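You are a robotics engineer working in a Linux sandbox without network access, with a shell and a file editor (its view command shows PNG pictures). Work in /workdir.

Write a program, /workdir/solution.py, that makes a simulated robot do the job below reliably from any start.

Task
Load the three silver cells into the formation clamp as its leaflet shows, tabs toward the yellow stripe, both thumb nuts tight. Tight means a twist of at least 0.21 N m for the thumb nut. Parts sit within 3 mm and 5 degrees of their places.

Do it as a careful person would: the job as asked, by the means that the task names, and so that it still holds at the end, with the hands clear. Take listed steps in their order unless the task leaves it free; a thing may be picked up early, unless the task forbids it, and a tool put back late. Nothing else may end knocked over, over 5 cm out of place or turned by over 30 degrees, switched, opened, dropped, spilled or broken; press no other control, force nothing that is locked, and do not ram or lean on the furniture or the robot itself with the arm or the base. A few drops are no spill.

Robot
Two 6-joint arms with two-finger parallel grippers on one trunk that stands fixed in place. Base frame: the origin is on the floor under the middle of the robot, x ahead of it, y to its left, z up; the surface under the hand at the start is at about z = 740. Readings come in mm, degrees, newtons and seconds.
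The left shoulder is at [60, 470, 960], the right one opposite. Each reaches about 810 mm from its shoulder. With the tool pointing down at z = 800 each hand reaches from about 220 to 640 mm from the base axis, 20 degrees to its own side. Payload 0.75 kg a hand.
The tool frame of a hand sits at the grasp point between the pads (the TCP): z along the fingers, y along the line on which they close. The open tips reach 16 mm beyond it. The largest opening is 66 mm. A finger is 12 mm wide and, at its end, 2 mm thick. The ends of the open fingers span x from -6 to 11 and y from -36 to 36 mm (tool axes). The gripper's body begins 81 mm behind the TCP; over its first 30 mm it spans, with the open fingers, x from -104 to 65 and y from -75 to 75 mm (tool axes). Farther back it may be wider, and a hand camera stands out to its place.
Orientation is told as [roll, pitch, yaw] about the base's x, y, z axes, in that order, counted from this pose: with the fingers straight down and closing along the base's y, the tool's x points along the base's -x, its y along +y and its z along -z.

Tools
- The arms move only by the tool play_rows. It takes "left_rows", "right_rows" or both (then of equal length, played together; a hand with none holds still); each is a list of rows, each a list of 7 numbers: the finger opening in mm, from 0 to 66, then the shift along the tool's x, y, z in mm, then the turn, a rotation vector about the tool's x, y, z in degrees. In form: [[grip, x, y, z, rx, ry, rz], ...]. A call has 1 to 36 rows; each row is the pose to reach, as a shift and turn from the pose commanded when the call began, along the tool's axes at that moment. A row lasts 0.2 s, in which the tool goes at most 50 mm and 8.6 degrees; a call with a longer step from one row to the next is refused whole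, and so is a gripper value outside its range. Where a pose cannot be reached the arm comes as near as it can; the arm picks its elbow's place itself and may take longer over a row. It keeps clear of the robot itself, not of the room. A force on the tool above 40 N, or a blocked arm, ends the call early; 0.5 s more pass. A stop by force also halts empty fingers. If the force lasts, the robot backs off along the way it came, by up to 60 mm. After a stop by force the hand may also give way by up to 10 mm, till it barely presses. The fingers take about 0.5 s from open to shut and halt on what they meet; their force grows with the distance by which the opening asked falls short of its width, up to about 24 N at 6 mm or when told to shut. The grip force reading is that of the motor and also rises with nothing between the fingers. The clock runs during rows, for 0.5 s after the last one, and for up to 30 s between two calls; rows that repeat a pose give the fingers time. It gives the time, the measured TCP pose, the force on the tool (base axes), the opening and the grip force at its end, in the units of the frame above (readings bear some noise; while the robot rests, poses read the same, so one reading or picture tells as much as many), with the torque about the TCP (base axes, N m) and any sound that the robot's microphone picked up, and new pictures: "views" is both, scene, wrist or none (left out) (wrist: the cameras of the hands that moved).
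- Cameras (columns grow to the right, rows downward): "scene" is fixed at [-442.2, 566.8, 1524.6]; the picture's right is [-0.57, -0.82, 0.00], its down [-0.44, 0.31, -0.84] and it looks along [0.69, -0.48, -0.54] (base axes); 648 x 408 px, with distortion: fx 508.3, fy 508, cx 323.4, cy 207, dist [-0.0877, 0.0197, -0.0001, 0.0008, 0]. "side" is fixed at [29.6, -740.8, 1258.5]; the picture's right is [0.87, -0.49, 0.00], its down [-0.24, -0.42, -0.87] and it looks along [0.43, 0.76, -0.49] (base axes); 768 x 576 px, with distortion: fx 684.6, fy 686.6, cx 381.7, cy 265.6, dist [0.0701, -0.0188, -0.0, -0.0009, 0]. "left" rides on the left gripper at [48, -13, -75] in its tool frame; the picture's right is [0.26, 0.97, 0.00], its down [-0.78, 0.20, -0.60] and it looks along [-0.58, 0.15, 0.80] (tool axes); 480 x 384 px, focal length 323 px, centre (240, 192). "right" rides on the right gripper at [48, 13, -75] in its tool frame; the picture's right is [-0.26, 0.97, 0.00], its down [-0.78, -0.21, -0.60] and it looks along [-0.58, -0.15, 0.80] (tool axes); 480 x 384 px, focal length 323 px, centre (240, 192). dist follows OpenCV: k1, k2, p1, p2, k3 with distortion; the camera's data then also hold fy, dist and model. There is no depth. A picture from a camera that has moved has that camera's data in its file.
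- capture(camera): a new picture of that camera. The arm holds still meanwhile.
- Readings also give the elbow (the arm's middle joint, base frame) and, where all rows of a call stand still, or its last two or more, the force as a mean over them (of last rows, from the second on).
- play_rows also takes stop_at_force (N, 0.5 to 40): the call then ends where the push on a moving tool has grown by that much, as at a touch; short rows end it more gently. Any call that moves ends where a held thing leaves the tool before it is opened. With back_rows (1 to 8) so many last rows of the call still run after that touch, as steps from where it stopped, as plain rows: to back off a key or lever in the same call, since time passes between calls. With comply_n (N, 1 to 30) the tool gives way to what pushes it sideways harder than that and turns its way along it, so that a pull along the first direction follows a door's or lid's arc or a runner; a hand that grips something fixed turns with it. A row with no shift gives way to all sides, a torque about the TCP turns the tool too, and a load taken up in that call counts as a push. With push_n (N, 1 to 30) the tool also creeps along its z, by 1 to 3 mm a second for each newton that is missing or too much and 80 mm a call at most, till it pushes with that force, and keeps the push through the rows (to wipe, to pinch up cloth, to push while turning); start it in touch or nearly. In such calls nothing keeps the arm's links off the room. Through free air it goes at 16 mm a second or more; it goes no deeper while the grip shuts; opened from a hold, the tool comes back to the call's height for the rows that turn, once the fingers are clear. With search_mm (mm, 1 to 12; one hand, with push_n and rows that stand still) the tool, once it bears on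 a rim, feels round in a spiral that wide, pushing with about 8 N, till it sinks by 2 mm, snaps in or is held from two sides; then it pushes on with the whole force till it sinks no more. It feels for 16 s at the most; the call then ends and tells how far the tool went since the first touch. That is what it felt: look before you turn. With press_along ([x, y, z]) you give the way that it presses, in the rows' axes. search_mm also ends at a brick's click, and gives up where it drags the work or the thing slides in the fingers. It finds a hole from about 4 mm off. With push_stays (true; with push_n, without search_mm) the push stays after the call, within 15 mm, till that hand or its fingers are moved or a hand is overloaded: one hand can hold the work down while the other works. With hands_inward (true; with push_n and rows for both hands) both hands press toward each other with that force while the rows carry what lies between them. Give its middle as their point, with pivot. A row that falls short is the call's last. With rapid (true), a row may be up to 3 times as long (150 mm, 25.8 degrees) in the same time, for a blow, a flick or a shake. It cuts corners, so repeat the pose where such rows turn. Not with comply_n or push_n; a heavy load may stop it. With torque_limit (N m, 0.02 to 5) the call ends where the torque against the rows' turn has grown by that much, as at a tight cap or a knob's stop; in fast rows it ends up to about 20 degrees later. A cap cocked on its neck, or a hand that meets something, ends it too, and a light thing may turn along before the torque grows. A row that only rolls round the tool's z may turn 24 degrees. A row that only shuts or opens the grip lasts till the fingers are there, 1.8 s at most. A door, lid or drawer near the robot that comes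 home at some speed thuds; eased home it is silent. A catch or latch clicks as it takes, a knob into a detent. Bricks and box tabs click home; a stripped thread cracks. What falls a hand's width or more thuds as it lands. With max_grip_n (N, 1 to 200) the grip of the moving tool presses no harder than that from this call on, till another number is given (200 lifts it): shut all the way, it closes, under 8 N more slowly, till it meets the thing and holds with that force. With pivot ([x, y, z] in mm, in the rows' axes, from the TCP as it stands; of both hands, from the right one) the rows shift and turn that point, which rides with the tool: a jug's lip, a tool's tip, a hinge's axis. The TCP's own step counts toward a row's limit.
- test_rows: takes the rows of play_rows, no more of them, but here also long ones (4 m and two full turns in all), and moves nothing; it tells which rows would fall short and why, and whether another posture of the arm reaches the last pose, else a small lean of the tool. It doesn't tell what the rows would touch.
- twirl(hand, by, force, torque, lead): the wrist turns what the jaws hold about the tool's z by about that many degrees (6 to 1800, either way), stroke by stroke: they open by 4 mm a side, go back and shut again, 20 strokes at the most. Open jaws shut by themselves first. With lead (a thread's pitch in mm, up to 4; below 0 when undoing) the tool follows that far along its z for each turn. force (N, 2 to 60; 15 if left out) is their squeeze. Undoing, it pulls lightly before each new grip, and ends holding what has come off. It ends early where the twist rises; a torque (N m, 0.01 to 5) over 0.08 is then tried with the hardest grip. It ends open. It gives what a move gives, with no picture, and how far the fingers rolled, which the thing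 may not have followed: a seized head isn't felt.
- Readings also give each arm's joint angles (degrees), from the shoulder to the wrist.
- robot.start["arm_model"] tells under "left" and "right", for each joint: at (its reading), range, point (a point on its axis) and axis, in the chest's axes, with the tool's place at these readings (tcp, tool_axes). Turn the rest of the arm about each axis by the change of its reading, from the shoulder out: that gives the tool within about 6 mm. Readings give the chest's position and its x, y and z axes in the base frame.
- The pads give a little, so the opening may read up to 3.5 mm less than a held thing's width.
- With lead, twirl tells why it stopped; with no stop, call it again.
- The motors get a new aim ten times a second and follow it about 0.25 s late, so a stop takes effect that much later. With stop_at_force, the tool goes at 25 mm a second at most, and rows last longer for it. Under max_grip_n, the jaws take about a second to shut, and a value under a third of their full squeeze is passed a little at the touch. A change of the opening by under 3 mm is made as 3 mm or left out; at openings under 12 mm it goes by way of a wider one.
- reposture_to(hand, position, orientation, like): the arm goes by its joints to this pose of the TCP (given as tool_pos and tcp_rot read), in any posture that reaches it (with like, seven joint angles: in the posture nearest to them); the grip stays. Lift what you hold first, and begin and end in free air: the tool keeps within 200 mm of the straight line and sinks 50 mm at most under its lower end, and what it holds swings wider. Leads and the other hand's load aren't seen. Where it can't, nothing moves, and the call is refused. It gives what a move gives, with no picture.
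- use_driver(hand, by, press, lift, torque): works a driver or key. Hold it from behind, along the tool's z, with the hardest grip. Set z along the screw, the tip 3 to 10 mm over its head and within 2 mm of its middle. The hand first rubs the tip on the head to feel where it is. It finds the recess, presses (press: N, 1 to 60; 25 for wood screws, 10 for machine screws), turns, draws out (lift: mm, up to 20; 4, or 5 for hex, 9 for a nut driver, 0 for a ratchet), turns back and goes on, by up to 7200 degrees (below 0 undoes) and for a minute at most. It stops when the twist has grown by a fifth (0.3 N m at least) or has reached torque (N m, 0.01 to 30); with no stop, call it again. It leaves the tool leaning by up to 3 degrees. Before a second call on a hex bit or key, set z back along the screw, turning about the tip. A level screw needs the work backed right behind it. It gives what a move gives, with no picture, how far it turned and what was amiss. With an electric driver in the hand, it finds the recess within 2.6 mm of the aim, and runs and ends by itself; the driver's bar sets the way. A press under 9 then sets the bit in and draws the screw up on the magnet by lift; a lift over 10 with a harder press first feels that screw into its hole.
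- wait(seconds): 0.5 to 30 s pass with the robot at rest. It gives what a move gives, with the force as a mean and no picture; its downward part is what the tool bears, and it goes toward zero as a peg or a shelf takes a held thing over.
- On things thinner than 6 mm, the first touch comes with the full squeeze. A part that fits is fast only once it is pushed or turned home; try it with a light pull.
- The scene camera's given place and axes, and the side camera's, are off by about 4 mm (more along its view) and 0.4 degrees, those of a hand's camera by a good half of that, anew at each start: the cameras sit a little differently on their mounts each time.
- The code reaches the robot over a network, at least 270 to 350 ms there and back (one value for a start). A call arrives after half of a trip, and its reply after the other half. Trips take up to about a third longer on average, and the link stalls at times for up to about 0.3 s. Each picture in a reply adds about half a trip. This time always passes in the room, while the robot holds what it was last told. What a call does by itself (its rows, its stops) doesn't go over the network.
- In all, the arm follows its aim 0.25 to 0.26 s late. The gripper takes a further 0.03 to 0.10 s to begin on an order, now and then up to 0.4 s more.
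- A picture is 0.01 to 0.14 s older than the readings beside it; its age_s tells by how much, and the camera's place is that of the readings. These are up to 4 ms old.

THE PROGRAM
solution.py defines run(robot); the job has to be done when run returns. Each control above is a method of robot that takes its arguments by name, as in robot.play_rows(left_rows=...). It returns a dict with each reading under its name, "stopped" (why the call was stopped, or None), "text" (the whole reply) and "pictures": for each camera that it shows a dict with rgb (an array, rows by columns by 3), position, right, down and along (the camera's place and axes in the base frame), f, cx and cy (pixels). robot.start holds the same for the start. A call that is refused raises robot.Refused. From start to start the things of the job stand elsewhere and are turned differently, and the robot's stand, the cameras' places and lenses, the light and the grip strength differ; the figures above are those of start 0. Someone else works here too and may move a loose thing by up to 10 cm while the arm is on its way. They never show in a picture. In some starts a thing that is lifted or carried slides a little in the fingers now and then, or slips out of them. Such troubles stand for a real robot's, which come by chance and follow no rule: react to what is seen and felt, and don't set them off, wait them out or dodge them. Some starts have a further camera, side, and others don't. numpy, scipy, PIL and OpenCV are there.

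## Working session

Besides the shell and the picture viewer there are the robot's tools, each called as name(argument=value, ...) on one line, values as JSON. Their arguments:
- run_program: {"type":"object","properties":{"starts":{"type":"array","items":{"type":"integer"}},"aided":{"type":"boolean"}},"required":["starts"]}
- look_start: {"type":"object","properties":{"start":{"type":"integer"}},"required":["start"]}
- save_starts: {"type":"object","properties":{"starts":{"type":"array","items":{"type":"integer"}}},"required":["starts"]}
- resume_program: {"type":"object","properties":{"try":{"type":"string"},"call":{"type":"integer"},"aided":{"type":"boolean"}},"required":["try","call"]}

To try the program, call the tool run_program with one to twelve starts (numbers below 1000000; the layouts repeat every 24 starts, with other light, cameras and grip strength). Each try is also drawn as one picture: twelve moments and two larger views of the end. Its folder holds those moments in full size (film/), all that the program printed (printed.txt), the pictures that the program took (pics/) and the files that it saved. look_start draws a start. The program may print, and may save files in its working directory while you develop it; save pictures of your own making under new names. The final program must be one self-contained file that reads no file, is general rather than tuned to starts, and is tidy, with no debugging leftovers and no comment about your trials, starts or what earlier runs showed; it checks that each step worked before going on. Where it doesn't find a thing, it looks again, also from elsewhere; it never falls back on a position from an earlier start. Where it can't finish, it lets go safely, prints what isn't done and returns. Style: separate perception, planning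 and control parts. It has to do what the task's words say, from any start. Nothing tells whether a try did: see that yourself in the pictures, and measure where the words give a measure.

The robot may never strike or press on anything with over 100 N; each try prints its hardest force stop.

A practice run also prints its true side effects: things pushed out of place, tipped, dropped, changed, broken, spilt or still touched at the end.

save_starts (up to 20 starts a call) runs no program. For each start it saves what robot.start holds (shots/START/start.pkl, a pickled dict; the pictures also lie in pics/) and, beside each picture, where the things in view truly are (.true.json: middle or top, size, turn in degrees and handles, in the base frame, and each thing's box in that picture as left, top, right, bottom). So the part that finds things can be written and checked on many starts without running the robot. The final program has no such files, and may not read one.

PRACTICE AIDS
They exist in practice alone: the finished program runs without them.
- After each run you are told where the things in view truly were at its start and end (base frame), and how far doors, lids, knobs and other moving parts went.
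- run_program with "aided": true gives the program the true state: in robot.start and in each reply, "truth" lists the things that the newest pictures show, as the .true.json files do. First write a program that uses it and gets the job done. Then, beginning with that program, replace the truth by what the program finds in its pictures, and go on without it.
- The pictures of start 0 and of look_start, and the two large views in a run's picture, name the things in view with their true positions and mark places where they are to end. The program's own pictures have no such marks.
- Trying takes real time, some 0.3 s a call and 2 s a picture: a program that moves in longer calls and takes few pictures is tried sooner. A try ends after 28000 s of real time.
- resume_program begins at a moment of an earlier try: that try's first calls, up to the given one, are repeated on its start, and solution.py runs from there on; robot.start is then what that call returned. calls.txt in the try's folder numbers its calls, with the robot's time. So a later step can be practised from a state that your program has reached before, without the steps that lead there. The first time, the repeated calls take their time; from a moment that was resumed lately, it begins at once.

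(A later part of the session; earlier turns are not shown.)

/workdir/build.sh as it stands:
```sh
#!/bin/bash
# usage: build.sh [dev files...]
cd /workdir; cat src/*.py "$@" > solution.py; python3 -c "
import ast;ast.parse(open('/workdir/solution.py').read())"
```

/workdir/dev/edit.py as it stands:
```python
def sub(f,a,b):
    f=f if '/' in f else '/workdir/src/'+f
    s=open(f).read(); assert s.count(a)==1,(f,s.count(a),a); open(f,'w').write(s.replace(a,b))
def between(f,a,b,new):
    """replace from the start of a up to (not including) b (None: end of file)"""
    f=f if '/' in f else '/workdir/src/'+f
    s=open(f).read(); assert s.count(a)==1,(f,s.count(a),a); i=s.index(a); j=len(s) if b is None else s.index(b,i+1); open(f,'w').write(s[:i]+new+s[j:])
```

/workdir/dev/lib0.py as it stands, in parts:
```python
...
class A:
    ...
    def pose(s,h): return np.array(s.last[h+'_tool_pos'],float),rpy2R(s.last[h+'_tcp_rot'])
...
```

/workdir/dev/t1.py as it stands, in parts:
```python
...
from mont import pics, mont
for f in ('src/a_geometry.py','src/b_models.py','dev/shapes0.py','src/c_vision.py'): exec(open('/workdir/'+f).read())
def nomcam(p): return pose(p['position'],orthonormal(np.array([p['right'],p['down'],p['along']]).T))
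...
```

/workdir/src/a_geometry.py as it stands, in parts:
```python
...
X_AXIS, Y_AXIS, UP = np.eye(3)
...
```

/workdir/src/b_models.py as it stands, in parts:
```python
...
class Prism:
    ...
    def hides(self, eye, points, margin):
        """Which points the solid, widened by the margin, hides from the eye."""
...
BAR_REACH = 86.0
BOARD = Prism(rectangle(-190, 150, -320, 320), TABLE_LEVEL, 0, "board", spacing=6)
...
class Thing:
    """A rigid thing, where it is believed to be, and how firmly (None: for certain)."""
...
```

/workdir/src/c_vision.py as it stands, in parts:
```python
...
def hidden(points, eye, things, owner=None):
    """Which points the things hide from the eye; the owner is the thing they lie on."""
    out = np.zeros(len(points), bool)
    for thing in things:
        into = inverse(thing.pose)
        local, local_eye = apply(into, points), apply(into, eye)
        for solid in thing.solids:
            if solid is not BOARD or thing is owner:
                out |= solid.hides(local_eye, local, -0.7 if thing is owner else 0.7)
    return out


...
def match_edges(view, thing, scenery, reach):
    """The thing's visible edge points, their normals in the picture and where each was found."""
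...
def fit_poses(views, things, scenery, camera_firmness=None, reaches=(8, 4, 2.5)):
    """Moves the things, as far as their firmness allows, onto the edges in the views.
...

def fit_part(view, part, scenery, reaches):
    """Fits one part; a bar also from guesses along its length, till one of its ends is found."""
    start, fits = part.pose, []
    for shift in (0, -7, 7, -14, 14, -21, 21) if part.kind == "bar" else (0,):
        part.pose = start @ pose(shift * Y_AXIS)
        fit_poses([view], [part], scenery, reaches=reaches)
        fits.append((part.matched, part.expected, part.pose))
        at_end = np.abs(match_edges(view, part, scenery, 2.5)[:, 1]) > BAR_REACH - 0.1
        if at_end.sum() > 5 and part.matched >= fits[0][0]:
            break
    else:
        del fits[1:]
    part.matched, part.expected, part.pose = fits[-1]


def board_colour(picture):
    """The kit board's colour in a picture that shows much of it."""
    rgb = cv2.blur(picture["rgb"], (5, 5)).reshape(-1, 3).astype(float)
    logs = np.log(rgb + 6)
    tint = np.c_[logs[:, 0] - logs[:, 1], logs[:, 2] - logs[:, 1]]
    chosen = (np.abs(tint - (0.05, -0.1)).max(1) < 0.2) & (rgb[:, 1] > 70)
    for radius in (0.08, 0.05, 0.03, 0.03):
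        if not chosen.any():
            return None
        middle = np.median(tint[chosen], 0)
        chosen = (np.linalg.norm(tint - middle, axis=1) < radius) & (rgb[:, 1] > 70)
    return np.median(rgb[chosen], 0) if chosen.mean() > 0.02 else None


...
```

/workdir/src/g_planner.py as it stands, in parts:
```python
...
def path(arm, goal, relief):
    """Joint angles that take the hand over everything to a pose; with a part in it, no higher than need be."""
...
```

View /workdir/pics/m.png

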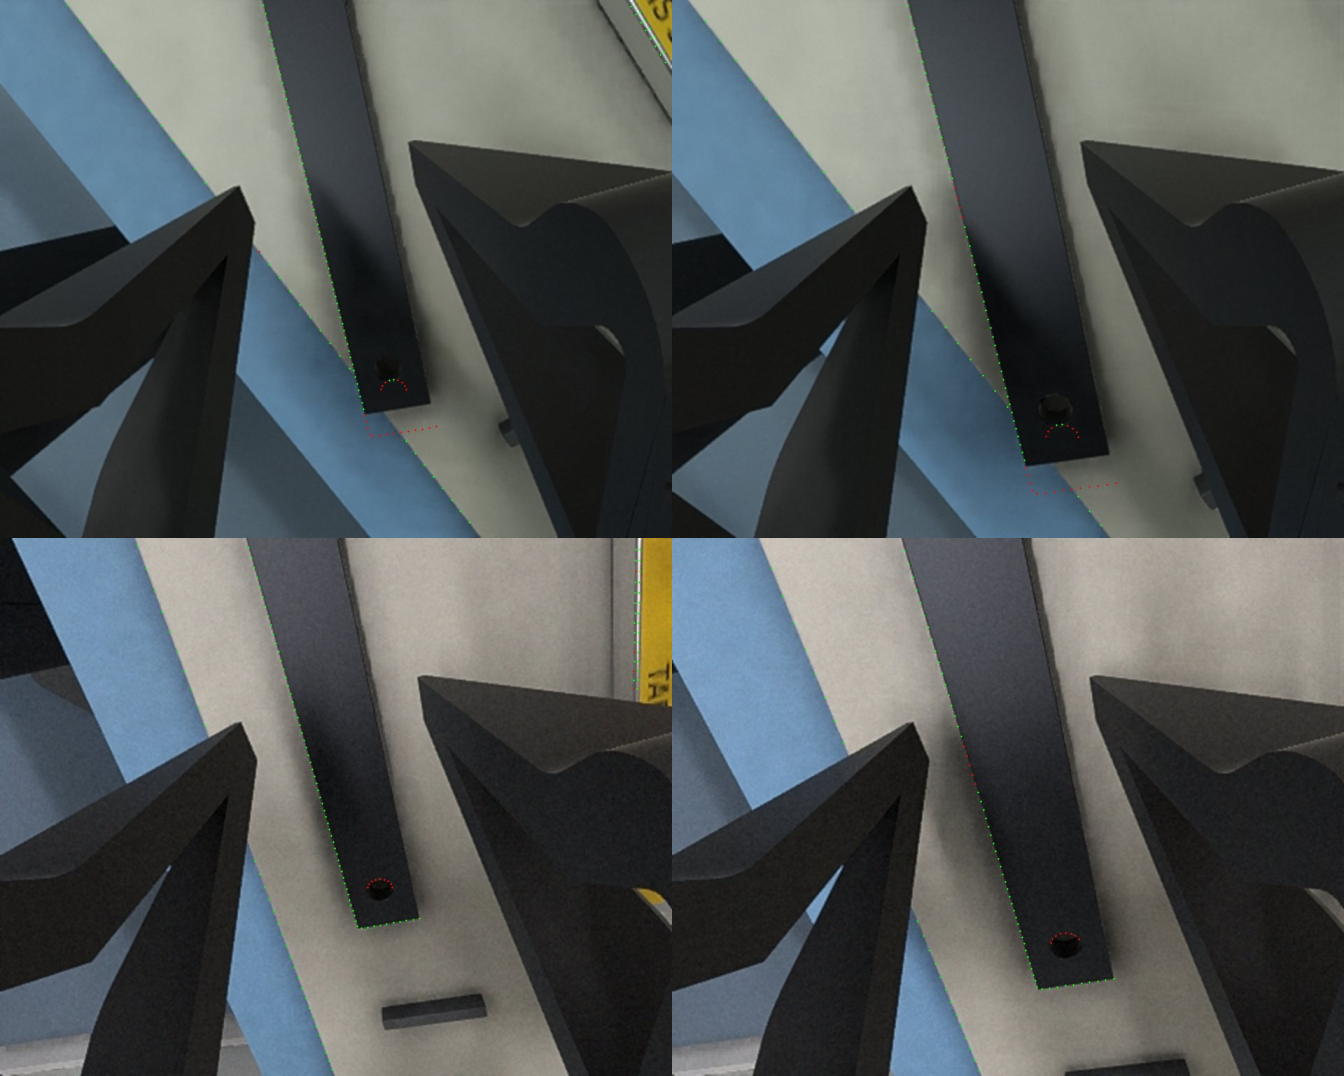

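```bash
cd /workdir && python3 - <<'E'
import sys; sys.path.insert(0,'dev')
from edit import *
sub('c_vision.py','''            if solid is not BOARD or thing is owner:
                out |= solid.hides(local_eye, local, -0.7 if thing is owner else 0.7)
''','''            out |= solid.hides(local_eye, local, -0.7 if thing is owner else 0.7)
''')
between('c_vision.py','def fit_part(','def board_colour(','''def fit_part(view, part, scenery, reaches):
    """Fits one part; a bar also from guesses along its length, till one of its ends is found."""
    start = part.pose
    for shift in (0, -7, 7, -14, 14, -21, 21) if part.kind == "bar" else ():
        trial = Thing("bar", start @ pose(shift * Y_AXIS), part.firmness)
        others = [trial if thing is part else thing for thing in scenery]
        fit_poses([view], [trial], others, reaches=reaches)
        if trial.agreement > 0.4 and np.sum(np.abs(match_edges(view, trial, others, 2.5)[:, 1]) == BAR_REACH) > 5:
            part.pose = start @ pose(shift * Y_AXIS)
            break
    fit_poses([view], [part], scenery, reaches=reaches)


''')
sub('c_vision.py','''        if trial.agreement > 0.4 and np.sum(np.abs(match_edges(view, trial, others, 2.5)[:, 1]) == BAR_REACH) > 5:
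''','''        at_end = np.abs(match_edges(view, trial, others, 2.5)[:, 1]) > BAR_REACH - 0.1
        if at_end.sum() > 5:
''')
E
./build.sh && python3 dev/t_barfix.py 36 37 38 39 40 41 42 44 45 46 47 2>&1 | cut -c1-420
```

```text
36 S(-145.2 -0.1 -0.4 57/66) S(-145.2 0.1 -0.4 59/67) H[-0.1 0.3|89%] H[-0.0 -0.2|91%] H[-0.1 0.0|91%] H[-0.4 -0.1|91%](-0.8 -0.4 95.8) H[-0.0 0.2|96%](-0.8 -0.4 87.3)
37 S(-115.5 29.1 0.1 109/119) S(-115.3 28.9 0.4 110/119) H[-0.1 0.9|86%] H[-0.7 0.3|100%] H[0.0 -0.0|92%] H[-0.3 0.3|97%](-0.5 0.0 93.8) H[-1.0 -0.2|94%](0.0 -0.5 87.7) H[1.0 -0.2|83%]
38 S(-129.5 28.2 -0.5 60/69) S(-129.4 28.3 -0.5 60/68) H[-0.3 0.6|89%] H[-1.5 -0.6|100%] H[-0.0 0.2|92%] H[-0.7 -1.0|96%](-0.5 -1.7 96.0) H[-1.4 -0.0|97%](0.7 -3.0 88.3) H[1.2 0.0|90%](0.6 -2.1 93.8) H[-0.4 -0.2|93%](0.8 -2.1 89.5) H[0.4 0.1|100%](0.4 -2.1 93.6)
39 S(-144.4 30.7 -0.5 55/62) S(-144.3 31.0 -0.5 57/65) H[-2.1 0.9|91%] H[0.4 -0.0|87%] H[-0.1 -0.0|91%] H[0.1 0.0|91%](0.2 1.0 100.2) H[-0.3 0.1|100%](0.2 0.7 86.0)
40 S(-145.5 0.2 -0.2 62/71) S(-145.4 -0.1 -0.2 54/67) H[0.1 -0.0|79%] H[-0.0 0.6|93%] H[0.0 -0.1|90%] H[-1.6 -0.0|93%](-0.4 -1.0 96.4) H[0.3 0.3|95%](0.6 0.0 87.3)
41 S(-148.4 -29.3 -0.3 64/78) S(-148.5 -29.3 -0.3 54/67) H[0.1 0.6|82%] H[-0.2 -0.8|97%] H[0.2 -0.2|97%] H[0.4 0.3|96%](4.0 12.3 103.9) H[-0.3 -0.2|96%] H[0.1 -0.3|96%] H[0.4 0.1|95%](-1.9 11.3 104.3) H[-0.4 -0.3|96%] H[-0.1 0.2|97%] H[0.5 0.1|94%](1.1 12.0 104.1) H[-0.4 0.2|97%]
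42 S(-198.6 -7.6 -3.3 90/108) S(-198.4 -7.9 -2.3 105/120) H[0.1 0.6|90%] H[-0.2 -0.9|87%] H[0.5 0.1|89%] H[0.2 0.1|88%](0.9 5.5 104.9) H[-0.1 1.5|89%] H[-0.1 0.2|88%] H[0.0 -0.1|93%](-0.4 -1.5 98.6) H[-0.4 -0.0|94%](-0.1 -0.4 83.7)
44 S(-131.6 -28.5 -0.5 59/67) S(-131.5 -28.6 -0.5 60/68) H[-0.6 0.2|88%] H[1.2 -0.2|91%] H[0.1 0.0|91%] H[-0.7 -0.1|93%](-1.2 -0.3 96.5) H[0.5 0.1|96%](-0.5 -0.7 85.0)
45 S(-145.3 0.6 0.6 100/132) S(-145.2 0.3 1.1 91/117) H[-0.2 0.4|81%] H[-0.2 0.6|95%] H[0.0 -0.1|94%] H[0.0 0.0|94%](0.3 0.1 98.6) H[-0.1 0.0|98%](0.5 1.1 87.5) H[-0.1 0.2|98%](0.5 1.2 87.4) H[0.0 -0.4|97%](0.7 1.1 87.7)
46 S(-145.2 0.3 -0.5 56/64) S(-145.1 0.3 -0.5 61/69) H[0.0 -0.0|90%] H[0.2 -0.1|91%] H[-0.1 -0.0|91%] H[-1.5 0.0|96%](-0.4 1.2 96.3) H[1.0 0.2|100%](-0.6 -0.5 85.6)
47 S(-145.3 0.5 -0.3 58/66) S(-145.2 0.4 -0.3 60/68) H[0.2 -0.4|88%] H[0.2 0.0|91%] H[-0.0 -0.0|89%] H[-0.1 0.0|98%](-1.1 -0.1 95.0) H[-0.3 -0.1|91%](-0.4 -0.9 88.1) H[0.1 -0.1|96%](-0.4 -1.0 85.0)
```

```bash
cd /workdir && ./build.sh dev/devlog.py && rm -rf bak/s7 && cp -r src bak/s7 && cat dev/smoke.py | head -60 && timeout 550 python3 dev/smoke.py 25 2>&1 | tail -8
```

```text
"""Runs the control code (devlog build) against an ideal kinematic robot with perception stubbed, to catch slips of the pen."""
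import sys,os,time,shutil; sys.path.insert(0,'/workdir/dev')
os.makedirs('/tmp/smoke%s'%sys.argv[1],exist_ok=True); os.chdir('/tmp/smoke%s'%sys.argv[1])
from t_plan2 import *
w,V=scene(sys.argv[1]); rng=np.random.default_rng(int(sys.argv[2]) if len(sys.argv)>2 else 0); P_FAIL=float(sys.argv[3]) if len(sys.argv)>3 else 0
class Replay:
    class Refused(Exception): pass
    def __init__(s):
        s.start=dict(w.arms[0].reply); s.start['pictures']={}; s.t=0; s.state=dict(s.start); s.n=0
        for a in w.arms:
            for k in ('_tool_pos','_tcp_rot'): s.state[a.side+k]=a.reply[a.side+k]
    def capture(s,camera): s.t+=.6; return {'pictures':{camera:{'rgb':None}}}
    def play_rows(s,**kw):
        side='left' if 'left_rows' in kw else 'right'; a=[x for x in w.arms if x.side==side][0]; rows=np.array(kw[side+'_rows']); assert 1<=len(rows)<=36
        d=np.diff(np.vstack([np.zeros(7),rows]),axis=0); k=3 if kw.get('rapid') else 1
        R=Rotation.from_rotvec(np.radians(np.vstack([np.zeros(3),rows[:,4:]]))); dr=np.degrees((R[:-1].inv()*R[1:]).magnitude())
        if np.linalg.norm(d[:,1:4],axis=1).max()>50*k or dr.max()>8.6*k: print('  long row',dr.max().round(1),np.linalg.norm(d[:,1:4],axis=1).max().round(),kw.keys())
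        s.t+=.2*len(rows)+.85
        T=a.kinematics.tool(a.command)@pose(rows[-1,1:4],rotation(np.radians(rows[-1,4:]))); q=a.kinematics.joints(T); lead=np.clip(q-a.joints,a.SAG-a.PLAY/2,a.SAG+a.PLAY/2)
        T=a.kinematics.tool(q-lead); st=s.state=dict(s.state); st[side+'_tool_pos']=T[:3,3].tolist(); st[side+'_tcp_rot']=Rotation.from_matrix(T[:3,:3]@FINGERS_DOWN.T).as_euler('xyz',degrees=True).tolist()
        g=rows[-1,0]; st[side+'_gripper_width']=g if g>0 else WIDTH[0]-.5; st['stopped']=None; st['text']=''; st['time_s']=s.t
        nuts=[p for p in w.scene.parts if p.kind=='nut' and np.linalg.norm(p.pose[:3,3]-apply(a.tool,PINCH))<25]
        seated=g==0 and nuts and counted_height(nuts[0])<90
        st[side+'_wrist_torque']=(-(0.45 if seated else 0.1)*T[:3,2]).tolist()
        if seated and kw.get('torque_limit'): st['stopped']='torque'; st[side+'_tool_pos']=a.reply[side+'_tool_pos']; st[side+'_tcp_rot']=a.reply[side+'_tcp_rot']
        elif rng.random()<P_FAIL: st['stopped']='the held thing left the tool' if a.held and rng.random()<.5 else 'force'
        return st
WIDTH=[0]; _c=Handler.close_on
def close_on(self,arm,kind,width): WIDTH[0]=width; _c(self,arm,kind,width)
Handler.close_on=close_on
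def observe(self,arm,picture):
    for t in self.things: t.expected=t.matched=100
    arm.read(arm.reply); return V[0]
Scene.observe=observe; LOST=[]; _f=Scene.forget
def forget(self,parts): _f(self,parts); LOST.extend(parts)
def discover(self,views):
    while LOST:
        p=LOST.pop(); sp=free_spots(p.kind,self.relief(),np.eye(4)); sp=sp[sp[:,0,3]<60]; p.pose=sp[rng.integers(len(sp))]; self.parts.append(p)
Scene.forget=forget; Scene.discover=discover; Scene.find_clamp=lambda s,v:None; Scene.follow_held=None
Lookout.survey=lambda s:None
R=Replay(); S.Worker=Worker
def _init(self,robot):
    self.__dict__=w.__dict__; self.robot=robot
    for a in self.arms: a.robot=robot; a.reset_command()
Worker.__init__=_init
t=time.time(); S.run(R); print('sim %.0f s, real %.0f s'%(R.t,time.time()-t))
the cell did not go into its pocket; trying again
the cell did not go into its pocket; trying again
Done: the three cells are loaded and both thumb nuts are tight.
cpu 23
sim 1818 s, real 20 s
```

run_program(starts=[48,49,50,51,52,53,54,55,56,57,58,59])

```text
start 48: the program ran to its end; ended at 2062 s after 796 calls; force stops 0; side effects: none; picture: runs/034_start48/film.png
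truly, at the start (base frame, mm): cell carrier middle [357.0, 185.0, 754.0], turned -90.0 degrees; bare pouch cell middle [346.0, -205.0, 758.0], turned -90.0 degrees; cell carrier middle [466.0, 249.0, 754.0], turned 103.0 degrees; bare pouch cell middle [454.0, -205.0, 758.0], turned -90.0 degrees; cell carrier middle [573.0, 185.0, 754.0], turned -90.0 degrees; bare pouch cell middle [562.0, -205.0, 758.0], turned -90.0 degrees; pressure plate middle [585.0, -30.0, 752.0], turned -90.0 degrees; die spring middle [275.0, -63.0, 749.0], turned 88.0 degrees; die spring middle [402.0, -417.0, 752.0], turned -169.0 degrees; bridge bar middle [340.0, -30.0, 752.0], turned -90.0 degrees; thumb nut middle [517.0, -357.0, 751.0], turned 28.0 degrees; thumb nut middle [629.0, -287.0, 755.0], turned 179.0 degrees; clamp base middle [471.0, -30.0, 800.0], turned -90.0 degrees; clamp kit board middle [465.0, -30.0, 748.0], turned -90.0 degrees; work t-shirt middle [484.0, -494.0, 786.0], its own corners (two of the hem, then the upper outer ends) [[442.0, -591.0, 742.0], [460.0, -560.0, 741.0], [523.0, -591.0, 770.0], [510.0, -589.0, 744.0]], the middle of its top edge [506.0, -435.0, 819.0], 12% lying open
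truly, at the end (base frame, mm): cell carrier middle [473.0, -30.0, 793.0], turned -90.0 degrees; bare pouch cell middle [467.0, -30.0, 785.0], turned -90.0 degrees; cell carrier middle [474.0, -30.0, 781.0], turned -90.0 degrees; bare pouch cell middle [466.0, -30.0, 797.0], turned -90.0 degrees; cell carrier middle [474.0, -30.0, 769.0], turned -90.0 degrees; bare pouch cell middle [467.0, -29.0, 773.0], turned -90.0 degrees; pressure plate middle [473.0, -31.0, 804.0], turned -90.0 degrees; die spring middle [485.0, 40.0, 820.0], turned -84.0 degrees; die spring middle [402.0, -417.0, 752.0], turned -169.0 degrees; bridge bar middle [340.0, -30.0, 752.0], turned -90.0 degrees; thumb nut middle [517.0, -358.0, 751.0], turned 29.0 degrees; thumb nut middle [629.0, -287.0, 755.0], turned 178.0 degrees; work t-shirt middle [484.0, -487.0, 780.0], its own corners (two of the hem, then the upper outer ends) [[442.0, -591.0, 742.0], [460.0, -560.0, 741.0], [528.0, -589.0, 776.0], [509.0, -590.0, 745.0]], the middle of its top edge [510.0, -411.0, 789.0], 14% lying open; knurled nut middle [592.0, 450.0, 795.0], turned -90.0 degrees; keeper plate middle [610.0, 450.0, 784.0], turned -90.0 degrees; stop bar middle [643.0, 450.0, 836.0], turned -90.0 degrees
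the spring is not where it was; trying again
the spring is not where it was; trying again
Stopped: no spring was found within reach. Not done: the spring, the bar, the nut, the nut, tightening the nuts.
cpu 305

start 49: the program ran to its end; ended at 1830 s after 846 calls; force stops 0; side effects: none; picture: runs/034_start49/film.png
truly, at the start (base frame, mm): cell carrier middle [392.0, 147.0, 754.0], turned 117.0 degrees; bare pouch cell middle [396.0, -305.0, 758.0], turned -90.0 degrees; cell carrier middle [515.0, 85.0, 754.0], turned -90.0 degrees; bare pouch cell middle [504.0, -305.0, 758.0], turned -90.0 degrees; cell carrier middle [623.0, 85.0, 754.0], turned -90.0 degrees; bare pouch cell middle [612.0, -305.0, 758.0], turned -90.0 degrees; pressure plate middle [635.0, -130.0, 752.0], turned -90.0 degrees; die spring middle [346.0, -425.0, 760.0], turned -170.0 degrees; die spring middle [449.0, -220.0, 760.0], turned -71.0 degrees; bridge bar middle [371.0, -111.0, 752.0], turned -124.0 degrees; thumb nut middle [606.0, -389.0, 755.0], turned -4.0 degrees; thumb nut middle [455.0, -443.0, 755.0], turned 4.0 degrees; clamp base middle [521.0, -130.0, 800.0], turned -90.0 degrees; clamp kit board middle [515.0, -130.0, 748.0], turned -90.0 degrees; knurled nut middle [642.0, 350.0, 795.0], turned -90.0 degrees; keeper plate middle [659.0, 350.0, 784.0], turned -90.0 degrees
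truly, at the end (base frame, mm): cell carrier middle [523.0, -129.0, 769.0], turned -90.0 degrees; bare pouch cell middle [515.0, -129.0, 773.0], turned -90.0 degrees; cell carrier middle [523.0, -129.0, 780.0], turned -90.0 degrees; bare pouch cell middle [517.0, -130.0, 784.0], turned -90.0 degrees; cell carrier middle [524.0, -129.0, 792.0], turned -90.0 degrees; bare pouch cell middle [517.0, -129.0, 796.0], turned -90.0 degrees; pressure plate middle [523.0, -129.0, 803.0], turned -90.0 degrees; die spring middle [536.0, -59.0, 819.0], turned 122.0 degrees; die spring middle [535.0, -198.0, 818.0], turned -132.0 degrees; bridge bar middle [536.0, -128.0, 835.0], turned 90.0 degrees; thumb nut middle [535.0, -199.0, 846.0], turned 106.0 degrees; thumb nut middle [536.0, -59.0, 847.0], turned -154.0 degrees; work t-shirt middle [534.0, -593.0, 786.0], its own corners (two of the hem, then the upper outer ends) [[492.0, -690.0, 742.0], [510.0, -660.0, 741.0], [574.0, -691.0, 770.0], [560.0, -689.0, 744.0]], the middle of its top edge [556.0, -535.0, 819.0], 12% lying open; knurled nut middle [642.0, 350.0, 795.0], turned -90.0 degrees; keeper plate middle [659.0, 350.0, 784.0], turned -90.0 degrees; clamp base middle [522.0, -129.0, 800.0], turned -90.0 degrees
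Done: the three cells are loaded and both thumb nuts are tight.
cpu 93

start 50: the program ran to its end; ended at 897 s after 388 calls; force stops 0; side effects: none; picture: runs/034_start50/film.png
truly, at the start (base frame, mm): cell carrier middle [294.0, 162.0, 754.0], turned -97.0 degrees; bare pouch cell middle [346.0, -305.0, 758.0], turned -90.0 degrees; cell carrier middle [465.0, 85.0, 754.0], turned -90.0 degrees; bare pouch cell middle [454.0, -305.0, 758.0], turned -90.0 degrees; cell carrier middle [573.0, 85.0, 754.0], turned -90.0 degrees; bare pouch cell middle [562.0, -305.0, 758.0], turned -90.0 degrees; pressure plate middle [585.0, -130.0, 752.0], turned -90.0 degrees; die spring middle [283.0, -411.0, 752.0], turned -71.0 degrees; die spring middle [397.0, -502.0, 752.0], turned -127.0 degrees; bridge bar middle [345.0, -150.0, 752.0], turned 81.0 degrees; thumb nut middle [456.0, -408.0, 755.0], turned -152.0 degrees; thumb nut middle [614.0, -397.0, 755.0], turned -73.0 degrees; clamp base middle [471.0, -130.0, 800.0], turned -90.0 degrees; clamp kit board middle [465.0, -130.0, 748.0], turned -90.0 degrees; knurled nut middle [592.0, 350.0, 795.0], turned -90.0 degrees; keeper plate middle [609.0, 350.0, 784.0], turned -90.0 degrees
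truly, at the end (base frame, mm): cell carrier middle [474.0, -129.0, 769.0], turned -90.0 degrees; bare pouch cell middle [468.0, -130.0, 773.0], turned -91.0 degrees; cell carrier middle [475.0, -129.0, 781.0], turned -90.0 degrees; bare pouch cell middle [468.0, -129.0, 785.0], turned -90.0 degrees; cell carrier middle [475.0, -130.0, 793.0], turned -90.0 degrees; bare pouch cell middle [468.0, -130.0, 797.0], turned -91.0 degrees; pressure plate middle [474.0, -129.0, 804.0], turned -90.0 degrees; die spring middle [486.0, -60.0, 820.0], turned 51.0 degrees; die spring middle [397.0, -502.0, 752.0], turned -127.0 degrees; bridge bar middle [346.0, -149.0, 752.0], turned 81.0 degrees; thumb nut middle [457.0, -407.0, 755.0], turned -152.0 degrees; thumb nut middle [615.0, -396.0, 755.0], turned -73.0 degrees; work t-shirt middle [484.0, -593.0, 786.0], its own corners (two of the hem, then the upper outer ends) [[442.0, -690.0, 742.0], [460.0, -660.0, 741.0], [524.0, -691.0, 770.0], [510.0, -689.0, 744.0]], the middle of its top edge [506.0, -535.0, 819.0], 12% lying open; knurled nut middle [592.0, 350.0, 795.0], turned -90.0 degrees; stop bar middle [643.0, 350.0, 836.0], turned -90.0 degrees; keeper plate middle [609.0, 350.0, 784.0], turned -90.0 degrees
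Stopped: no spring was found within reach. Not done: the spring, the bar, the nut, the nut, tightening the nuts.
cpu 83

start 51: the program ran to its end; ended at 2008 s after 914 calls; force stops 0; side effects: none; picture: runs/034_start51/film.png
truly, at the start (base frame, mm): cell carrier middle [357.0, 185.0, 754.0], turned -90.0 degrees; bare pouch cell middle [346.0, -205.0, 758.0], turned -90.0 degrees; cell carrier middle [465.0, 185.0, 754.0], turned -90.0 degrees; bare pouch cell middle [454.0, -205.0, 758.0], turned -90.0 degrees; cell carrier middle [573.0, 185.0, 754.0], turned -90.0 degrees; bare pouch cell middle [562.0, -205.0, 758.0], turned -90.0 degrees; pressure plate middle [585.0, -30.0, 752.0], turned -90.0 degrees; die spring middle [282.0, -219.0, 752.0], turned 85.0 degrees; die spring middle [475.0, -360.0, 752.0], turned 4.0 degrees; bridge bar middle [290.0, -9.0, 750.0], turned -90.0 degrees; thumb nut middle [398.0, -331.0, 755.0], turned -12.0 degrees; thumb nut middle [520.0, -295.0, 755.0], turned 173.0 degrees; clamp base middle [471.0, -30.0, 800.0], turned -90.0 degrees; clamp kit board middle [465.0, -30.0, 748.0], turned -90.0 degrees
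truly, at the end (base frame, mm): cell carrier middle [480.0, -30.0, 792.0], turned -94.0 degrees; bare pouch cell middle [474.0, -31.0, 784.0], turned -94.0 degrees; cell carrier middle [480.0, -31.0, 780.0], turned -94.0 degrees; bare pouch cell middle [474.0, -30.0, 773.0], turned -93.0 degrees; cell carrier middle [480.0, -31.0, 769.0], turned -93.0 degrees; bare pouch cell middle [474.0, -29.0, 796.0], turned -94.0 degrees; pressure plate middle [480.0, -30.0, 802.0], turned -93.0 degrees; die spring middle [496.0, 39.0, 819.0], turned 28.0 degrees; die spring middle [488.0, -101.0, 819.0], turned 100.0 degrees; bridge bar middle [492.0, -32.0, 835.0], turned -93.0 degrees; thumb nut middle [488.0, -101.0, 846.0], turned -6.0 degrees; thumb nut middle [496.0, 38.0, 847.0], turned -4.0 degrees; work t-shirt middle [484.0, -494.0, 786.0], its own corners (two of the hem, then the upper outer ends) [[442.0, -591.0, 742.0], [460.0, -560.0, 741.0], [523.0, -591.0, 770.0], [510.0, -589.0, 744.0]], the middle of its top edge [506.0, -435.0, 819.0], 12% lying open
the carrier is not down on the stack; trying again
the bar needs another grasp; trying again
the nut is not where it was; trying again
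Done: the three cells are loaded and both thumb nuts are tight.
cpu 114

start 52: the program ran to its end; ended at 1732 s after 799 calls; force stops 0; side effects: none; picture: runs/034_start52/film.png
truly, at the start (base frame, mm): cell carrier middle [357.0, 135.0, 754.0], turned -90.0 degrees; bare pouch cell middle [346.0, -255.0, 758.0], turned -90.0 degrees; cell carrier middle [465.0, 135.0, 754.0], turned -90.0 degrees; bare pouch cell middle [454.0, -255.0, 758.0], turned -90.0 degrees; cell carrier middle [595.0, 207.0, 754.0], turned 88.0 degrees; bare pouch cell middle [562.0, -255.0, 758.0], turned -90.0 degrees; pressure plate middle [585.0, -80.0, 752.0], turned -90.0 degrees; die spring middle [280.0, -227.0, 752.0], turned 79.0 degrees; die spring middle [634.0, -280.0, 760.0], turned 3.0 degrees; bridge bar middle [382.0, -99.0, 752.0], turned -90.0 degrees; thumb nut middle [545.0, -413.0, 748.0], turned 6.0 degrees; thumb nut middle [543.0, -347.0, 755.0], turned 148.0 degrees; clamp base middle [471.0, -80.0, 800.0], turned -90.0 degrees; clamp kit board middle [465.0, -80.0, 748.0], turned -90.0 degrees; work t-shirt middle [484.0, -543.0, 786.0], its own corners (two of the hem, then the upper outer ends) [[442.0, -640.0, 742.0], [460.0, -610.0, 741.0], [524.0, -641.0, 770.0], [510.0, -639.0, 744.0]], the middle of its top edge [506.0, -485.0, 819.0], 12% lying open
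truly, at the end (base frame, mm): cell carrier middle [472.0, -80.0, 768.0], turned -90.0 degrees; bare pouch cell middle [464.0, -78.0, 797.0], turned -89.0 degrees; cell carrier middle [472.0, -79.0, 793.0], turned -90.0 degrees; bare pouch cell middle [467.0, -79.0, 785.0], turned -90.0 degrees; cell carrier middle [473.0, -79.0, 781.0], turned -90.0 degrees; bare pouch cell middle [464.0, -80.0, 773.0], turned -89.0 degrees; pressure plate middle [472.0, -79.0, 803.0], turned -89.0 degrees; die spring middle [486.0, -149.0, 819.0], turned 13.0 degrees; die spring middle [484.0, -9.0, 820.0], turned -20.0 degrees; bridge bar middle [485.0, -79.0, 836.0], turned -90.0 degrees; thumb nut middle [485.0, -149.0, 847.0], turned 115.0 degrees; thumb nut middle [484.0, -9.0, 847.0], turned 104.0 degrees; work t-shirt middle [484.0, -543.0, 786.0], its own corners (two of the hem, then the upper outer ends) [[442.0, -640.0, 742.0], [460.0, -610.0, 741.0], [524.0, -641.0, 770.0], [510.0, -639.0, 744.0]], the middle of its top edge [506.0, -485.0, 819.0], 12% lying open; knurled nut middle [592.0, 400.0, 795.0], turned -90.0 degrees; stop bar middle [643.0, 400.0, 836.0], turned -90.0 degrees; keeper plate middle [609.0, 400.0, 784.0], turned -90.0 degrees
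the carrier is not where it was; trying again
Done: the three cells are loaded and both thumb nuts are tight.
cpu 96

start 53: the program ran to its end; ended at 1905 s after 879 calls; force stops 0; side effects: none; picture: runs/034_start53/film.png
truly, at the start (base frame, mm): cell carrier middle [357.0, 185.0, 754.0], turned -90.0 degrees; bare pouch cell middle [346.0, -205.0, 758.0], turned -90.0 degrees; cell carrier middle [465.0, 185.0, 754.0], turned -90.0 degrees; bare pouch cell middle [454.0, -205.0, 758.0], turned -90.0 degrees; cell carrier middle [573.0, 185.0, 754.0], turned -90.0 degrees; bare pouch cell middle [562.0, -205.0, 758.0], turned -90.0 degrees; pressure plate middle [585.0, -30.0, 752.0], turned -90.0 degrees; die spring middle [308.0, -328.0, 760.0], turned 113.0 degrees; die spring middle [585.0, -379.0, 752.0], turned -132.0 degrees; bridge bar middle [305.0, -37.0, 752.0], turned -76.0 degrees; thumb nut middle [442.0, -314.0, 755.0], turned -142.0 degrees; thumb nut middle [641.0, -256.0, 752.0], turned -26.0 degrees; clamp base middle [471.0, -30.0, 800.0], turned -90.0 degrees; clamp kit board middle [465.0, -30.0, 748.0], turned -90.0 degrees
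truly, at the end (base frame, mm): cell carrier middle [474.0, -30.0, 792.0], turned -91.0 degrees; bare pouch cell middle [468.0, -31.0, 784.0], turned -91.0 degrees; cell carrier middle [474.0, -31.0, 780.0], turned -91.0 degrees; bare pouch cell middle [468.0, -30.0, 796.0], turned -90.0 degrees; cell carrier middle [474.0, -31.0, 769.0], turned -90.0 degrees; bare pouch cell middle [467.0, -31.0, 773.0], turned -90.0 degrees; pressure plate middle [474.0, -30.0, 802.0], turned -90.0 degrees; die spring middle [486.0, 39.0, 819.0], turned -150.0 degrees; die spring middle [486.0, -101.0, 818.0], turned 1.0 degrees; bridge bar middle [486.0, -31.0, 835.0], turned 89.0 degrees; thumb nut middle [486.0, 39.0, 847.0], turned 0.0 degrees; thumb nut middle [485.0, -101.0, 846.0], turned 44.0 degrees; work t-shirt middle [484.0, -494.0, 786.0], its own corners (two of the hem, then the upper outer ends) [[442.0, -591.0, 742.0], [460.0, -560.0, 741.0], [523.0, -591.0, 770.0], [510.0, -589.0, 744.0]], the middle of its top edge [506.0, -435.0, 819.0], 12% lying open; knurled nut middle [592.0, 450.0, 795.0], turned -90.0 degrees; keeper plate middle [610.0, 450.0, 784.0], turned -90.0 degrees; stop bar middle [643.0, 450.0, 836.0], turned -90.0 degrees
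Done: the three cells are loaded and both thumb nuts are tight.
cpu 103

start 54: the program ran to its end; ended at 1825 s after 803 calls; force stops 0; side effects: none; picture: runs/034_start54/film.png
truly, at the start (base frame, mm): cell carrier middle [296.0, 175.0, 754.0], turned -85.0 degrees; bare pouch cell middle [296.0, -255.0, 758.0], turned -90.0 degrees; cell carrier middle [415.0, 135.0, 754.0], turned -90.0 degrees; bare pouch cell middle [404.0, -255.0, 758.0], turned -90.0 degrees; cell carrier middle [553.0, 156.0, 754.0], turned -99.0 degrees; bare pouch cell middle [512.0, -255.0, 758.0], turned -90.0 degrees; pressure plate middle [535.0, -80.0, 752.0], turned -90.0 degrees; die spring middle [348.0, -82.0, 760.0], turned -31.0 degrees; die spring middle [439.0, -348.0, 760.0], turned -10.0 degrees; bridge bar middle [290.0, -80.0, 752.0], turned -90.0 degrees; thumb nut middle [306.0, -386.0, 755.0], turned 95.0 degrees; thumb nut middle [448.0, -394.0, 755.0], turned 34.0 degrees; clamp base middle [421.0, -80.0, 800.0], turned -90.0 degrees; clamp kit board middle [415.0, -80.0, 748.0], turned -90.0 degrees
truly, at the end (base frame, mm): cell carrier middle [424.0, -79.0, 769.0], turned -90.0 degrees; bare pouch cell middle [415.0, -79.0, 784.0], turned -90.0 degrees; cell carrier middle [423.0, -79.0, 780.0], turned -90.0 degrees; bare pouch cell middle [415.0, -78.0, 796.0], turned -90.0 degrees; cell carrier middle [423.0, -79.0, 792.0], turned -90.0 degrees; bare pouch cell middle [418.0, -79.0, 773.0], turned -90.0 degrees; pressure plate middle [424.0, -79.0, 802.0], turned -90.0 degrees; die spring middle [436.0, -150.0, 819.0], turned -123.0 degrees; die spring middle [436.0, -9.0, 819.0], turned -42.0 degrees; bridge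 bar middle [436.0, -79.0, 835.0], turned -90.0 degrees; thumb nut middle [435.0, -150.0, 846.0], turned -160.0 degrees; thumb nut middle [435.0, -10.0, 847.0], turned -157.0 degrees; work t-shirt middle [434.0, -544.0, 786.0], its own corners (two of the hem, then the upper outer ends) [[392.0, -640.0, 742.0], [410.0, -610.0, 741.0], [474.0, -641.0, 770.0], [460.0, -639.0, 744.0]], the middle of its top edge [456.0, -485.0, 819.0], 12% lying open; knurled nut middle [542.0, 400.0, 795.0], turned -90.0 degrees; stop bar middle [593.0, 400.0, 836.0], turned -90.0 degrees; upper die shoe middle [587.0, 400.0, 813.0], turned -90.0 degrees
the carrier is not where it was; trying again
Done: the three cells are loaded and both thumb nuts are tight.
cpu 109

start 55: the program ran to its end; ended at 1868 s after 862 calls; force stops 0; side effects: none; picture: runs/034_start55/film.png
truly, at the start (base frame, mm): cell carrier middle [328.0, 179.0, 754.0], turned -55.0 degrees; bare pouch cell middle [346.0, -255.0, 758.0], turned -90.0 degrees; cell carrier middle [465.0, 135.0, 754.0], turned -90.0 degrees; bare pouch cell middle [454.0, -255.0, 758.0], turned -90.0 degrees; cell carrier middle [581.0, 138.0, 754.0], turned 92.0 degrees; bare pouch cell middle [562.0, -255.0, 758.0], turned -90.0 degrees; pressure plate middle [585.0, -80.0, 752.0], turned -90.0 degrees; die spring middle [331.0, -389.0, 760.0], turned -62.0 degrees; die spring middle [471.0, -414.0, 752.0], turned -26.0 degrees; bridge bar middle [340.0, -80.0, 752.0], turned -90.0 degrees; thumb nut middle [625.0, -471.0, 747.0], turned -127.0 degrees; thumb nut middle [386.0, -133.0, 755.0], turned 45.0 degrees; work t-shirt middle [484.0, -544.0, 786.0], its own corners (two of the hem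, then the upper outer ends) [[442.0, -641.0, 742.0], [460.0, -610.0, 741.0], [523.0, -641.0, 770.0], [510.0, -639.0, 744.0]], the middle of its top edge [506.0, -485.0, 819.0], 12% lying open; clamp base middle [471.0, -80.0, 800.0], turned -90.0 degrees; clamp kit board middle [465.0, -80.0, 748.0], turned -90.0 degrees; clamp leaflet middle [800.0, -157.0, 873.0], turned -80.0 degrees
truly, at the end (base frame, mm): cell carrier middle [474.0, -78.0, 769.0], turned -90.0 degrees; bare pouch cell middle [467.0, -77.0, 773.0], turned -91.0 degrees; cell carrier middle [474.0, -77.0, 780.0], turned -90.0 degrees; bare pouch cell middle [467.0, -78.0, 784.0], turned -91.0 degrees; cell carrier middle [474.0, -77.0, 792.0], turned -90.0 degrees; bare pouch cell middle [468.0, -78.0, 796.0], turned -90.0 degrees; pressure plate middle [474.0, -77.0, 802.0], turned -90.0 degrees; die spring middle [487.0, -8.0, 819.0], turned -84.0 degrees; die spring middle [486.0, -148.0, 818.0], turned 71.0 degrees; bridge bar middle [486.0, -77.0, 835.0], turned 90.0 degrees; thumb nut middle [485.0, -148.0, 846.0], turned -129.0 degrees; thumb nut middle [486.0, -8.0, 847.0], turned 58.0 degrees; work t-shirt middle [484.0, -544.0, 786.0], its own corners (two of the hem, then the upper outer ends) [[442.0, -641.0, 742.0], [460.0, -610.0, 741.0], [523.0, -641.0, 770.0], [510.0, -639.0, 744.0]], the middle of its top edge [506.0, -485.0, 819.0], 12% lying open; stop bar middle [643.0, 400.0, 836.0], turned -90.0 degrees; keeper plate middle [610.0, 400.0, 784.0], turned -90.0 degrees; upper die shoe middle [637.0, 400.0, 813.0], turned -90.0 degrees
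the carrier is not where it was; trying again
Done: the three cells are loaded and both thumb nuts are tight.
cpu 108

start 56: the program ran to its end; ended at 1142 s after 485 calls; force stops 0; side effects: none; picture: runs/034_start56/film.png
truly, at the start (base frame, mm): cell carrier middle [357.0, 185.0, 754.0], turned -90.0 degrees; bare pouch cell middle [346.0, -205.0, 758.0], turned -90.0 degrees; cell carrier middle [465.0, 185.0, 754.0], turned -90.0 degrees; bare pouch cell middle [454.0, -205.0, 758.0], turned -90.0 degrees; cell carrier middle [624.0, 190.0, 754.0], turned 89.0 degrees; bare pouch cell middle [562.0, -205.0, 758.0], turned -90.0 degrees; pressure plate middle [585.0, -30.0, 752.0], turned -90.0 degrees; die spring middle [280.0, -34.0, 752.0], turned -63.0 degrees; die spring middle [655.0, -243.0, 749.0], turned -89.0 degrees; bridge bar middle [340.0, -30.0, 752.0], turned -90.0 degrees; thumb nut middle [644.0, -323.0, 750.0], turned 161.0 degrees; thumb nut middle [582.0, -338.0, 755.0], turned -155.0 degrees; clamp base middle [471.0, -30.0, 800.0], turned -90.0 degrees; clamp kit board middle [465.0, -30.0, 748.0], turned -90.0 degrees; work t-shirt middle [484.0, -494.0, 786.0], its own corners (two of the hem, then the upper outer ends) [[442.0, -591.0, 742.0], [460.0, -560.0, 741.0], [523.0, -591.0, 770.0], [510.0, -589.0, 744.0]], the middle of its top edge [506.0, -435.0, 819.0], 12% lying open
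truly, at the end (base frame, mm): cell carrier middle [474.0, -30.0, 781.0], turned -91.0 degrees; bare pouch cell middle [467.0, -31.0, 785.0], turned -91.0 degrees; cell carrier middle [475.0, -30.0, 769.0], turned -91.0 degrees; bare pouch cell middle [469.0, -30.0, 797.0], turned -91.0 degrees; cell carrier middle [475.0, -30.0, 793.0], turned -91.0 degrees; bare pouch cell middle [469.0, -29.0, 773.0], turned -91.0 degrees; pressure plate middle [474.0, -30.0, 804.0], turned -91.0 degrees; die spring middle [487.0, 40.0, 820.0], turned 74.0 degrees; die spring middle [485.0, -100.0, 820.0], turned -129.0 degrees; bridge bar middle [486.0, -31.0, 837.0], turned -91.0 degrees; thumb nut middle [148.0, 142.0, 53.0], turned -104.0 degrees; thumb nut middle [582.0, -338.0, 755.0], turned -155.0 degrees; work t-shirt middle [484.0, -494.0, 786.0], its own corners (two of the hem, then the upper outer ends) [[442.0, -591.0, 742.0], [460.0, -560.0, 741.0], [523.0, -591.0, 770.0], [510.0, -589.0, 744.0]], the middle of its top edge [506.0, -435.0, 819.0], 12% lying open; knurled nut middle [592.0, 450.0, 795.0], turned -90.0 degrees; stop bar middle [643.0, 450.0, 836.0], turned -90.0 degrees; keeper plate middle [610.0, 450.0, 784.0], turned -90.0 degrees
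the left arm does not reach so far; trying again
a nut is not on its post; trying again
the nut is not where it was; trying again
Stopped: list index out of range. Not done: the nut, the nut, tightening the nuts.
cpu 87

start 57: the program ran to its end; ended at 1874 s after 879 calls; force stops 1, the hardest at 50 N; side effects: none; picture: runs/034_start57/film.png
truly, at the start (base frame, mm): cell carrier middle [404.0, 157.0, 754.0], turned -92.0 degrees; bare pouch cell middle [396.0, -305.0, 758.0], turned -90.0 degrees; cell carrier middle [515.0, 85.0, 754.0], turned -90.0 degrees; bare pouch cell middle [504.0, -305.0, 758.0], turned -90.0 degrees; cell carrier middle [623.0, 85.0, 754.0], turned -90.0 degrees; bare pouch cell middle [612.0, -305.0, 758.0], turned -90.0 degrees; pressure plate middle [635.0, -130.0, 752.0], turned -90.0 degrees; die spring middle [326.0, -381.0, 749.0], turned -89.0 degrees; die spring middle [430.0, -383.0, 760.0], turned 173.0 degrees; bridge bar middle [410.0, -155.0, 752.0], turned 88.0 degrees; thumb nut middle [534.0, -442.0, 755.0], turned -151.0 degrees; thumb nut middle [679.0, -340.0, 755.0], turned -91.0 degrees; work t-shirt middle [534.0, -594.0, 786.0], its own corners (two of the hem, then the upper outer ends) [[492.0, -691.0, 742.0], [510.0, -660.0, 741.0], [573.0, -691.0, 770.0], [560.0, -689.0, 744.0]], the middle of its top edge [556.0, -535.0, 819.0], 12% lying open; clamp base middle [521.0, -130.0, 800.0], turned -90.0 degrees; clamp kit board middle [515.0, -130.0, 748.0], turned -90.0 degrees; knurled nut middle [642.0, 350.0, 795.0], turned -90.0 degrees
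truly, at the end (base frame, mm): cell carrier middle [523.0, -129.0, 769.0], turned -90.0 degrees; bare pouch cell middle [517.0, -129.0, 785.0], turned -90.0 degrees; cell carrier middle [523.0, -130.0, 780.0], turned -90.0 degrees; bare pouch cell middle [516.0, -129.0, 773.0], turned -90.0 degrees; cell carrier middle [523.0, -129.0, 792.0], turned -90.0 degrees; bare pouch cell middle [516.0, -129.0, 797.0], turned -90.0 degrees; pressure plate middle [523.0, -129.0, 803.0], turned -90.0 degrees; die spring middle [535.0, -200.0, 819.0], turned -135.0 degrees; die spring middle [533.0, -60.0, 820.0], turned -10.0 degrees; bridge bar middle [534.0, -129.0, 836.0], turned -89.0 degrees; thumb nut middle [534.0, -59.0, 848.0], turned -71.0 degrees; thumb nut middle [535.0, -199.0, 846.0], turned 23.0 degrees; work t-shirt middle [534.0, -594.0, 786.0], its own corners (two of the hem, then the upper outer ends) [[492.0, -691.0, 742.0], [510.0, -660.0, 741.0], [573.0, -691.0, 770.0], [560.0, -689.0, 744.0]], the middle of its top edge [556.0, -535.0, 819.0], 12% lying open; knurled nut middle [642.0, 350.0, 795.0], turned -90.0 degrees; keeper plate middle [660.0, 350.0, 784.0], turned -90.0 degrees; clamp base middle [520.0, -130.0, 800.0], turned -90.0 degrees
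the carrier is not where it was; trying again
something slipped out of the right hand; trying again
Done: the three cells are loaded and both thumb nuts are tight.
cpu 107

start 58: the program ran to its end; ended at 1090 s after 436 calls; force stops 0; side effects: none; picture: runs/034_start58/film.png
truly, at the start (base frame, mm): cell carrier middle [357.0, 185.0, 754.0], turned -90.0 degrees; bare pouch cell middle [346.0, -205.0, 758.0], turned -90.0 degrees; cell carrier middle [465.0, 185.0, 754.0], turned -90.0 degrees; bare pouch cell middle [454.0, -205.0, 758.0], turned -90.0 degrees; cell carrier middle [573.0, 185.0, 754.0], turned -90.0 degrees; bare pouch cell middle [562.0, -205.0, 758.0], turned -90.0 degrees; pressure plate middle [585.0, -30.0, 752.0], turned -90.0 degrees; die spring middle [281.0, -260.0, 752.0], turned -175.0 degrees; die spring middle [351.0, -332.0, 760.0], turned -66.0 degrees; bridge bar middle [327.0, -37.0, 752.0], turned 126.0 degrees; thumb nut middle [419.0, -356.0, 752.0], turned 178.0 degrees; thumb nut middle [534.0, -321.0, 755.0], turned 86.0 degrees; clamp base middle [471.0, -30.0, 800.0], turned -90.0 degrees; clamp kit board middle [465.0, -30.0, 748.0], turned -90.0 degrees; work t-shirt middle [484.0, -493.0, 786.0], its own corners (two of the hem, then the upper outer ends) [[442.0, -590.0, 742.0], [460.0, -560.0, 741.0], [524.0, -591.0, 770.0], [510.0, -589.0, 744.0]], the middle of its top edge [506.0, -435.0, 819.0], 12% lying open
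truly, at the end (base frame, mm): cell carrier middle [473.0, -29.0, 781.0], turned -90.0 degrees; bare pouch cell middle [466.0, -29.0, 785.0], turned -90.0 degrees; cell carrier middle [472.0, -30.0, 793.0], turned -90.0 degrees; bare pouch cell middle [465.0, -30.0, 797.0], turned -90.0 degrees; cell carrier middle [472.0, -30.0, 769.0], turned -90.0 degrees; bare pouch cell middle [465.0, -29.0, 773.0], turned -90.0 degrees; pressure plate middle [535.0, -10.0, 777.0], turned -92.0 degrees; die spring middle [281.0, -260.0, 752.0], turned -175.0 degrees; die spring middle [351.0, -332.0, 760.0], turned -66.0 degrees; bridge bar middle [327.0, -37.0, 752.0], turned 126.0 degrees; thumb nut middle [419.0, -356.0, 752.0], turned 177.0 degrees; thumb nut middle [534.0, -321.0, 755.0], turned 86.0 degrees; work t-shirt middle [484.0, -493.0, 786.0], its own corners (two of the hem, then the upper outer ends) [[442.0, -590.0, 742.0], [460.0, -560.0, 741.0], [524.0, -591.0, 770.0], [510.0, -589.0, 744.0]], the middle of its top edge [506.0, -435.0, 819.0], 12% lying open; stop bar middle [643.0, 450.0, 836.0], turned -90.0 degrees; upper die shoe middle [637.0, 450.0, 813.0], turned -90.0 degrees; clamp base middle [471.0, -30.0, 800.0], turned -90.0 degrees
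something slipped out of the right hand; trying again
Stopped: no plate was found within reach. Not done: the plate, the spring, the spring, the bar, the nut, the nut, tightening the nuts.
cpu 116

start 59: the program ran to its end; ended at 1770 s after 789 calls; force stops 0; side effects: none; picture: runs/034_start59/film.png
truly, at the start (base frame, mm): cell carrier middle [357.0, 185.0, 754.0], turned -90.0 degrees; bare pouch cell middle [346.0, -205.0, 758.0], turned -90.0 degrees; cell carrier middle [465.0, 185.0, 754.0], turned -90.0 degrees; bare pouch cell middle [454.0, -205.0, 758.0], turned -90.0 degrees; cell carrier middle [573.0, 185.0, 754.0], turned -90.0 degrees; bare pouch cell middle [562.0, -205.0, 758.0], turned -90.0 degrees; pressure plate middle [585.0, -30.0, 752.0], turned -90.0 degrees; die spring middle [335.0, -339.0, 760.0], turned -123.0 degrees; die spring middle [398.0, -117.0, 760.0], turned 74.0 degrees; bridge bar middle [340.0, -30.0, 752.0], turned -90.0 degrees; thumb nut middle [469.0, -335.0, 755.0], turned 178.0 degrees; thumb nut middle [594.0, -342.0, 755.0], turned -25.0 degrees; clamp base middle [471.0, -30.0, 800.0], turned -90.0 degrees; clamp kit board middle [465.0, -30.0, 748.0], turned -90.0 degrees; knurled nut middle [592.0, 450.0, 795.0], turned -90.0 degrees; keeper plate middle [610.0, 450.0, 784.0], turned -90.0 degrees
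truly, at the end (base frame, mm): cell carrier middle [477.0, -32.0, 792.0], turned -89.0 degrees; bare pouch cell middle [470.0, -31.0, 784.0], turned -89.0 degrees; cell carrier middle [476.0, -31.0, 780.0], turned -89.0 degrees; bare pouch cell middle [470.0, -31.0, 796.0], turned -89.0 degrees; cell carrier middle [477.0, -32.0, 769.0], turned -89.0 degrees; bare pouch cell middle [470.0, -32.0, 773.0], turned -88.0 degrees; pressure plate middle [476.0, -31.0, 802.0], turned -89.0 degrees; die spring middle [486.0, 39.0, 819.0], turned -149.0 degrees; die spring middle [489.0, -101.0, 819.0], turned 144.0 degrees; bridge bar middle [489.0, -32.0, 835.0], turned -89.0 degrees; thumb nut middle [490.0, -101.0, 846.0], turned 62.0 degrees; thumb nut middle [487.0, 39.0, 847.0], turned -70.0 degrees; work t-shirt middle [484.0, -494.0, 786.0], its own corners (two of the hem, then the upper outer ends) [[442.0, -591.0, 742.0], [460.0, -560.0, 741.0], [523.0, -591.0, 770.0], [510.0, -589.0, 744.0]], the middle of its top edge [506.0, -435.0, 819.0], 12% lying open; knurled nut middle [592.0, 450.0, 795.0], turned -90.0 degrees; keeper plate middle [610.0, 450.0, 784.0], turned -90.0 degrees; stop bar middle [643.0, 450.0, 836.0], turned -90.0 degrees
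Done: the three cells are loaded and both thumb nuts are tight.
cpu 94
```

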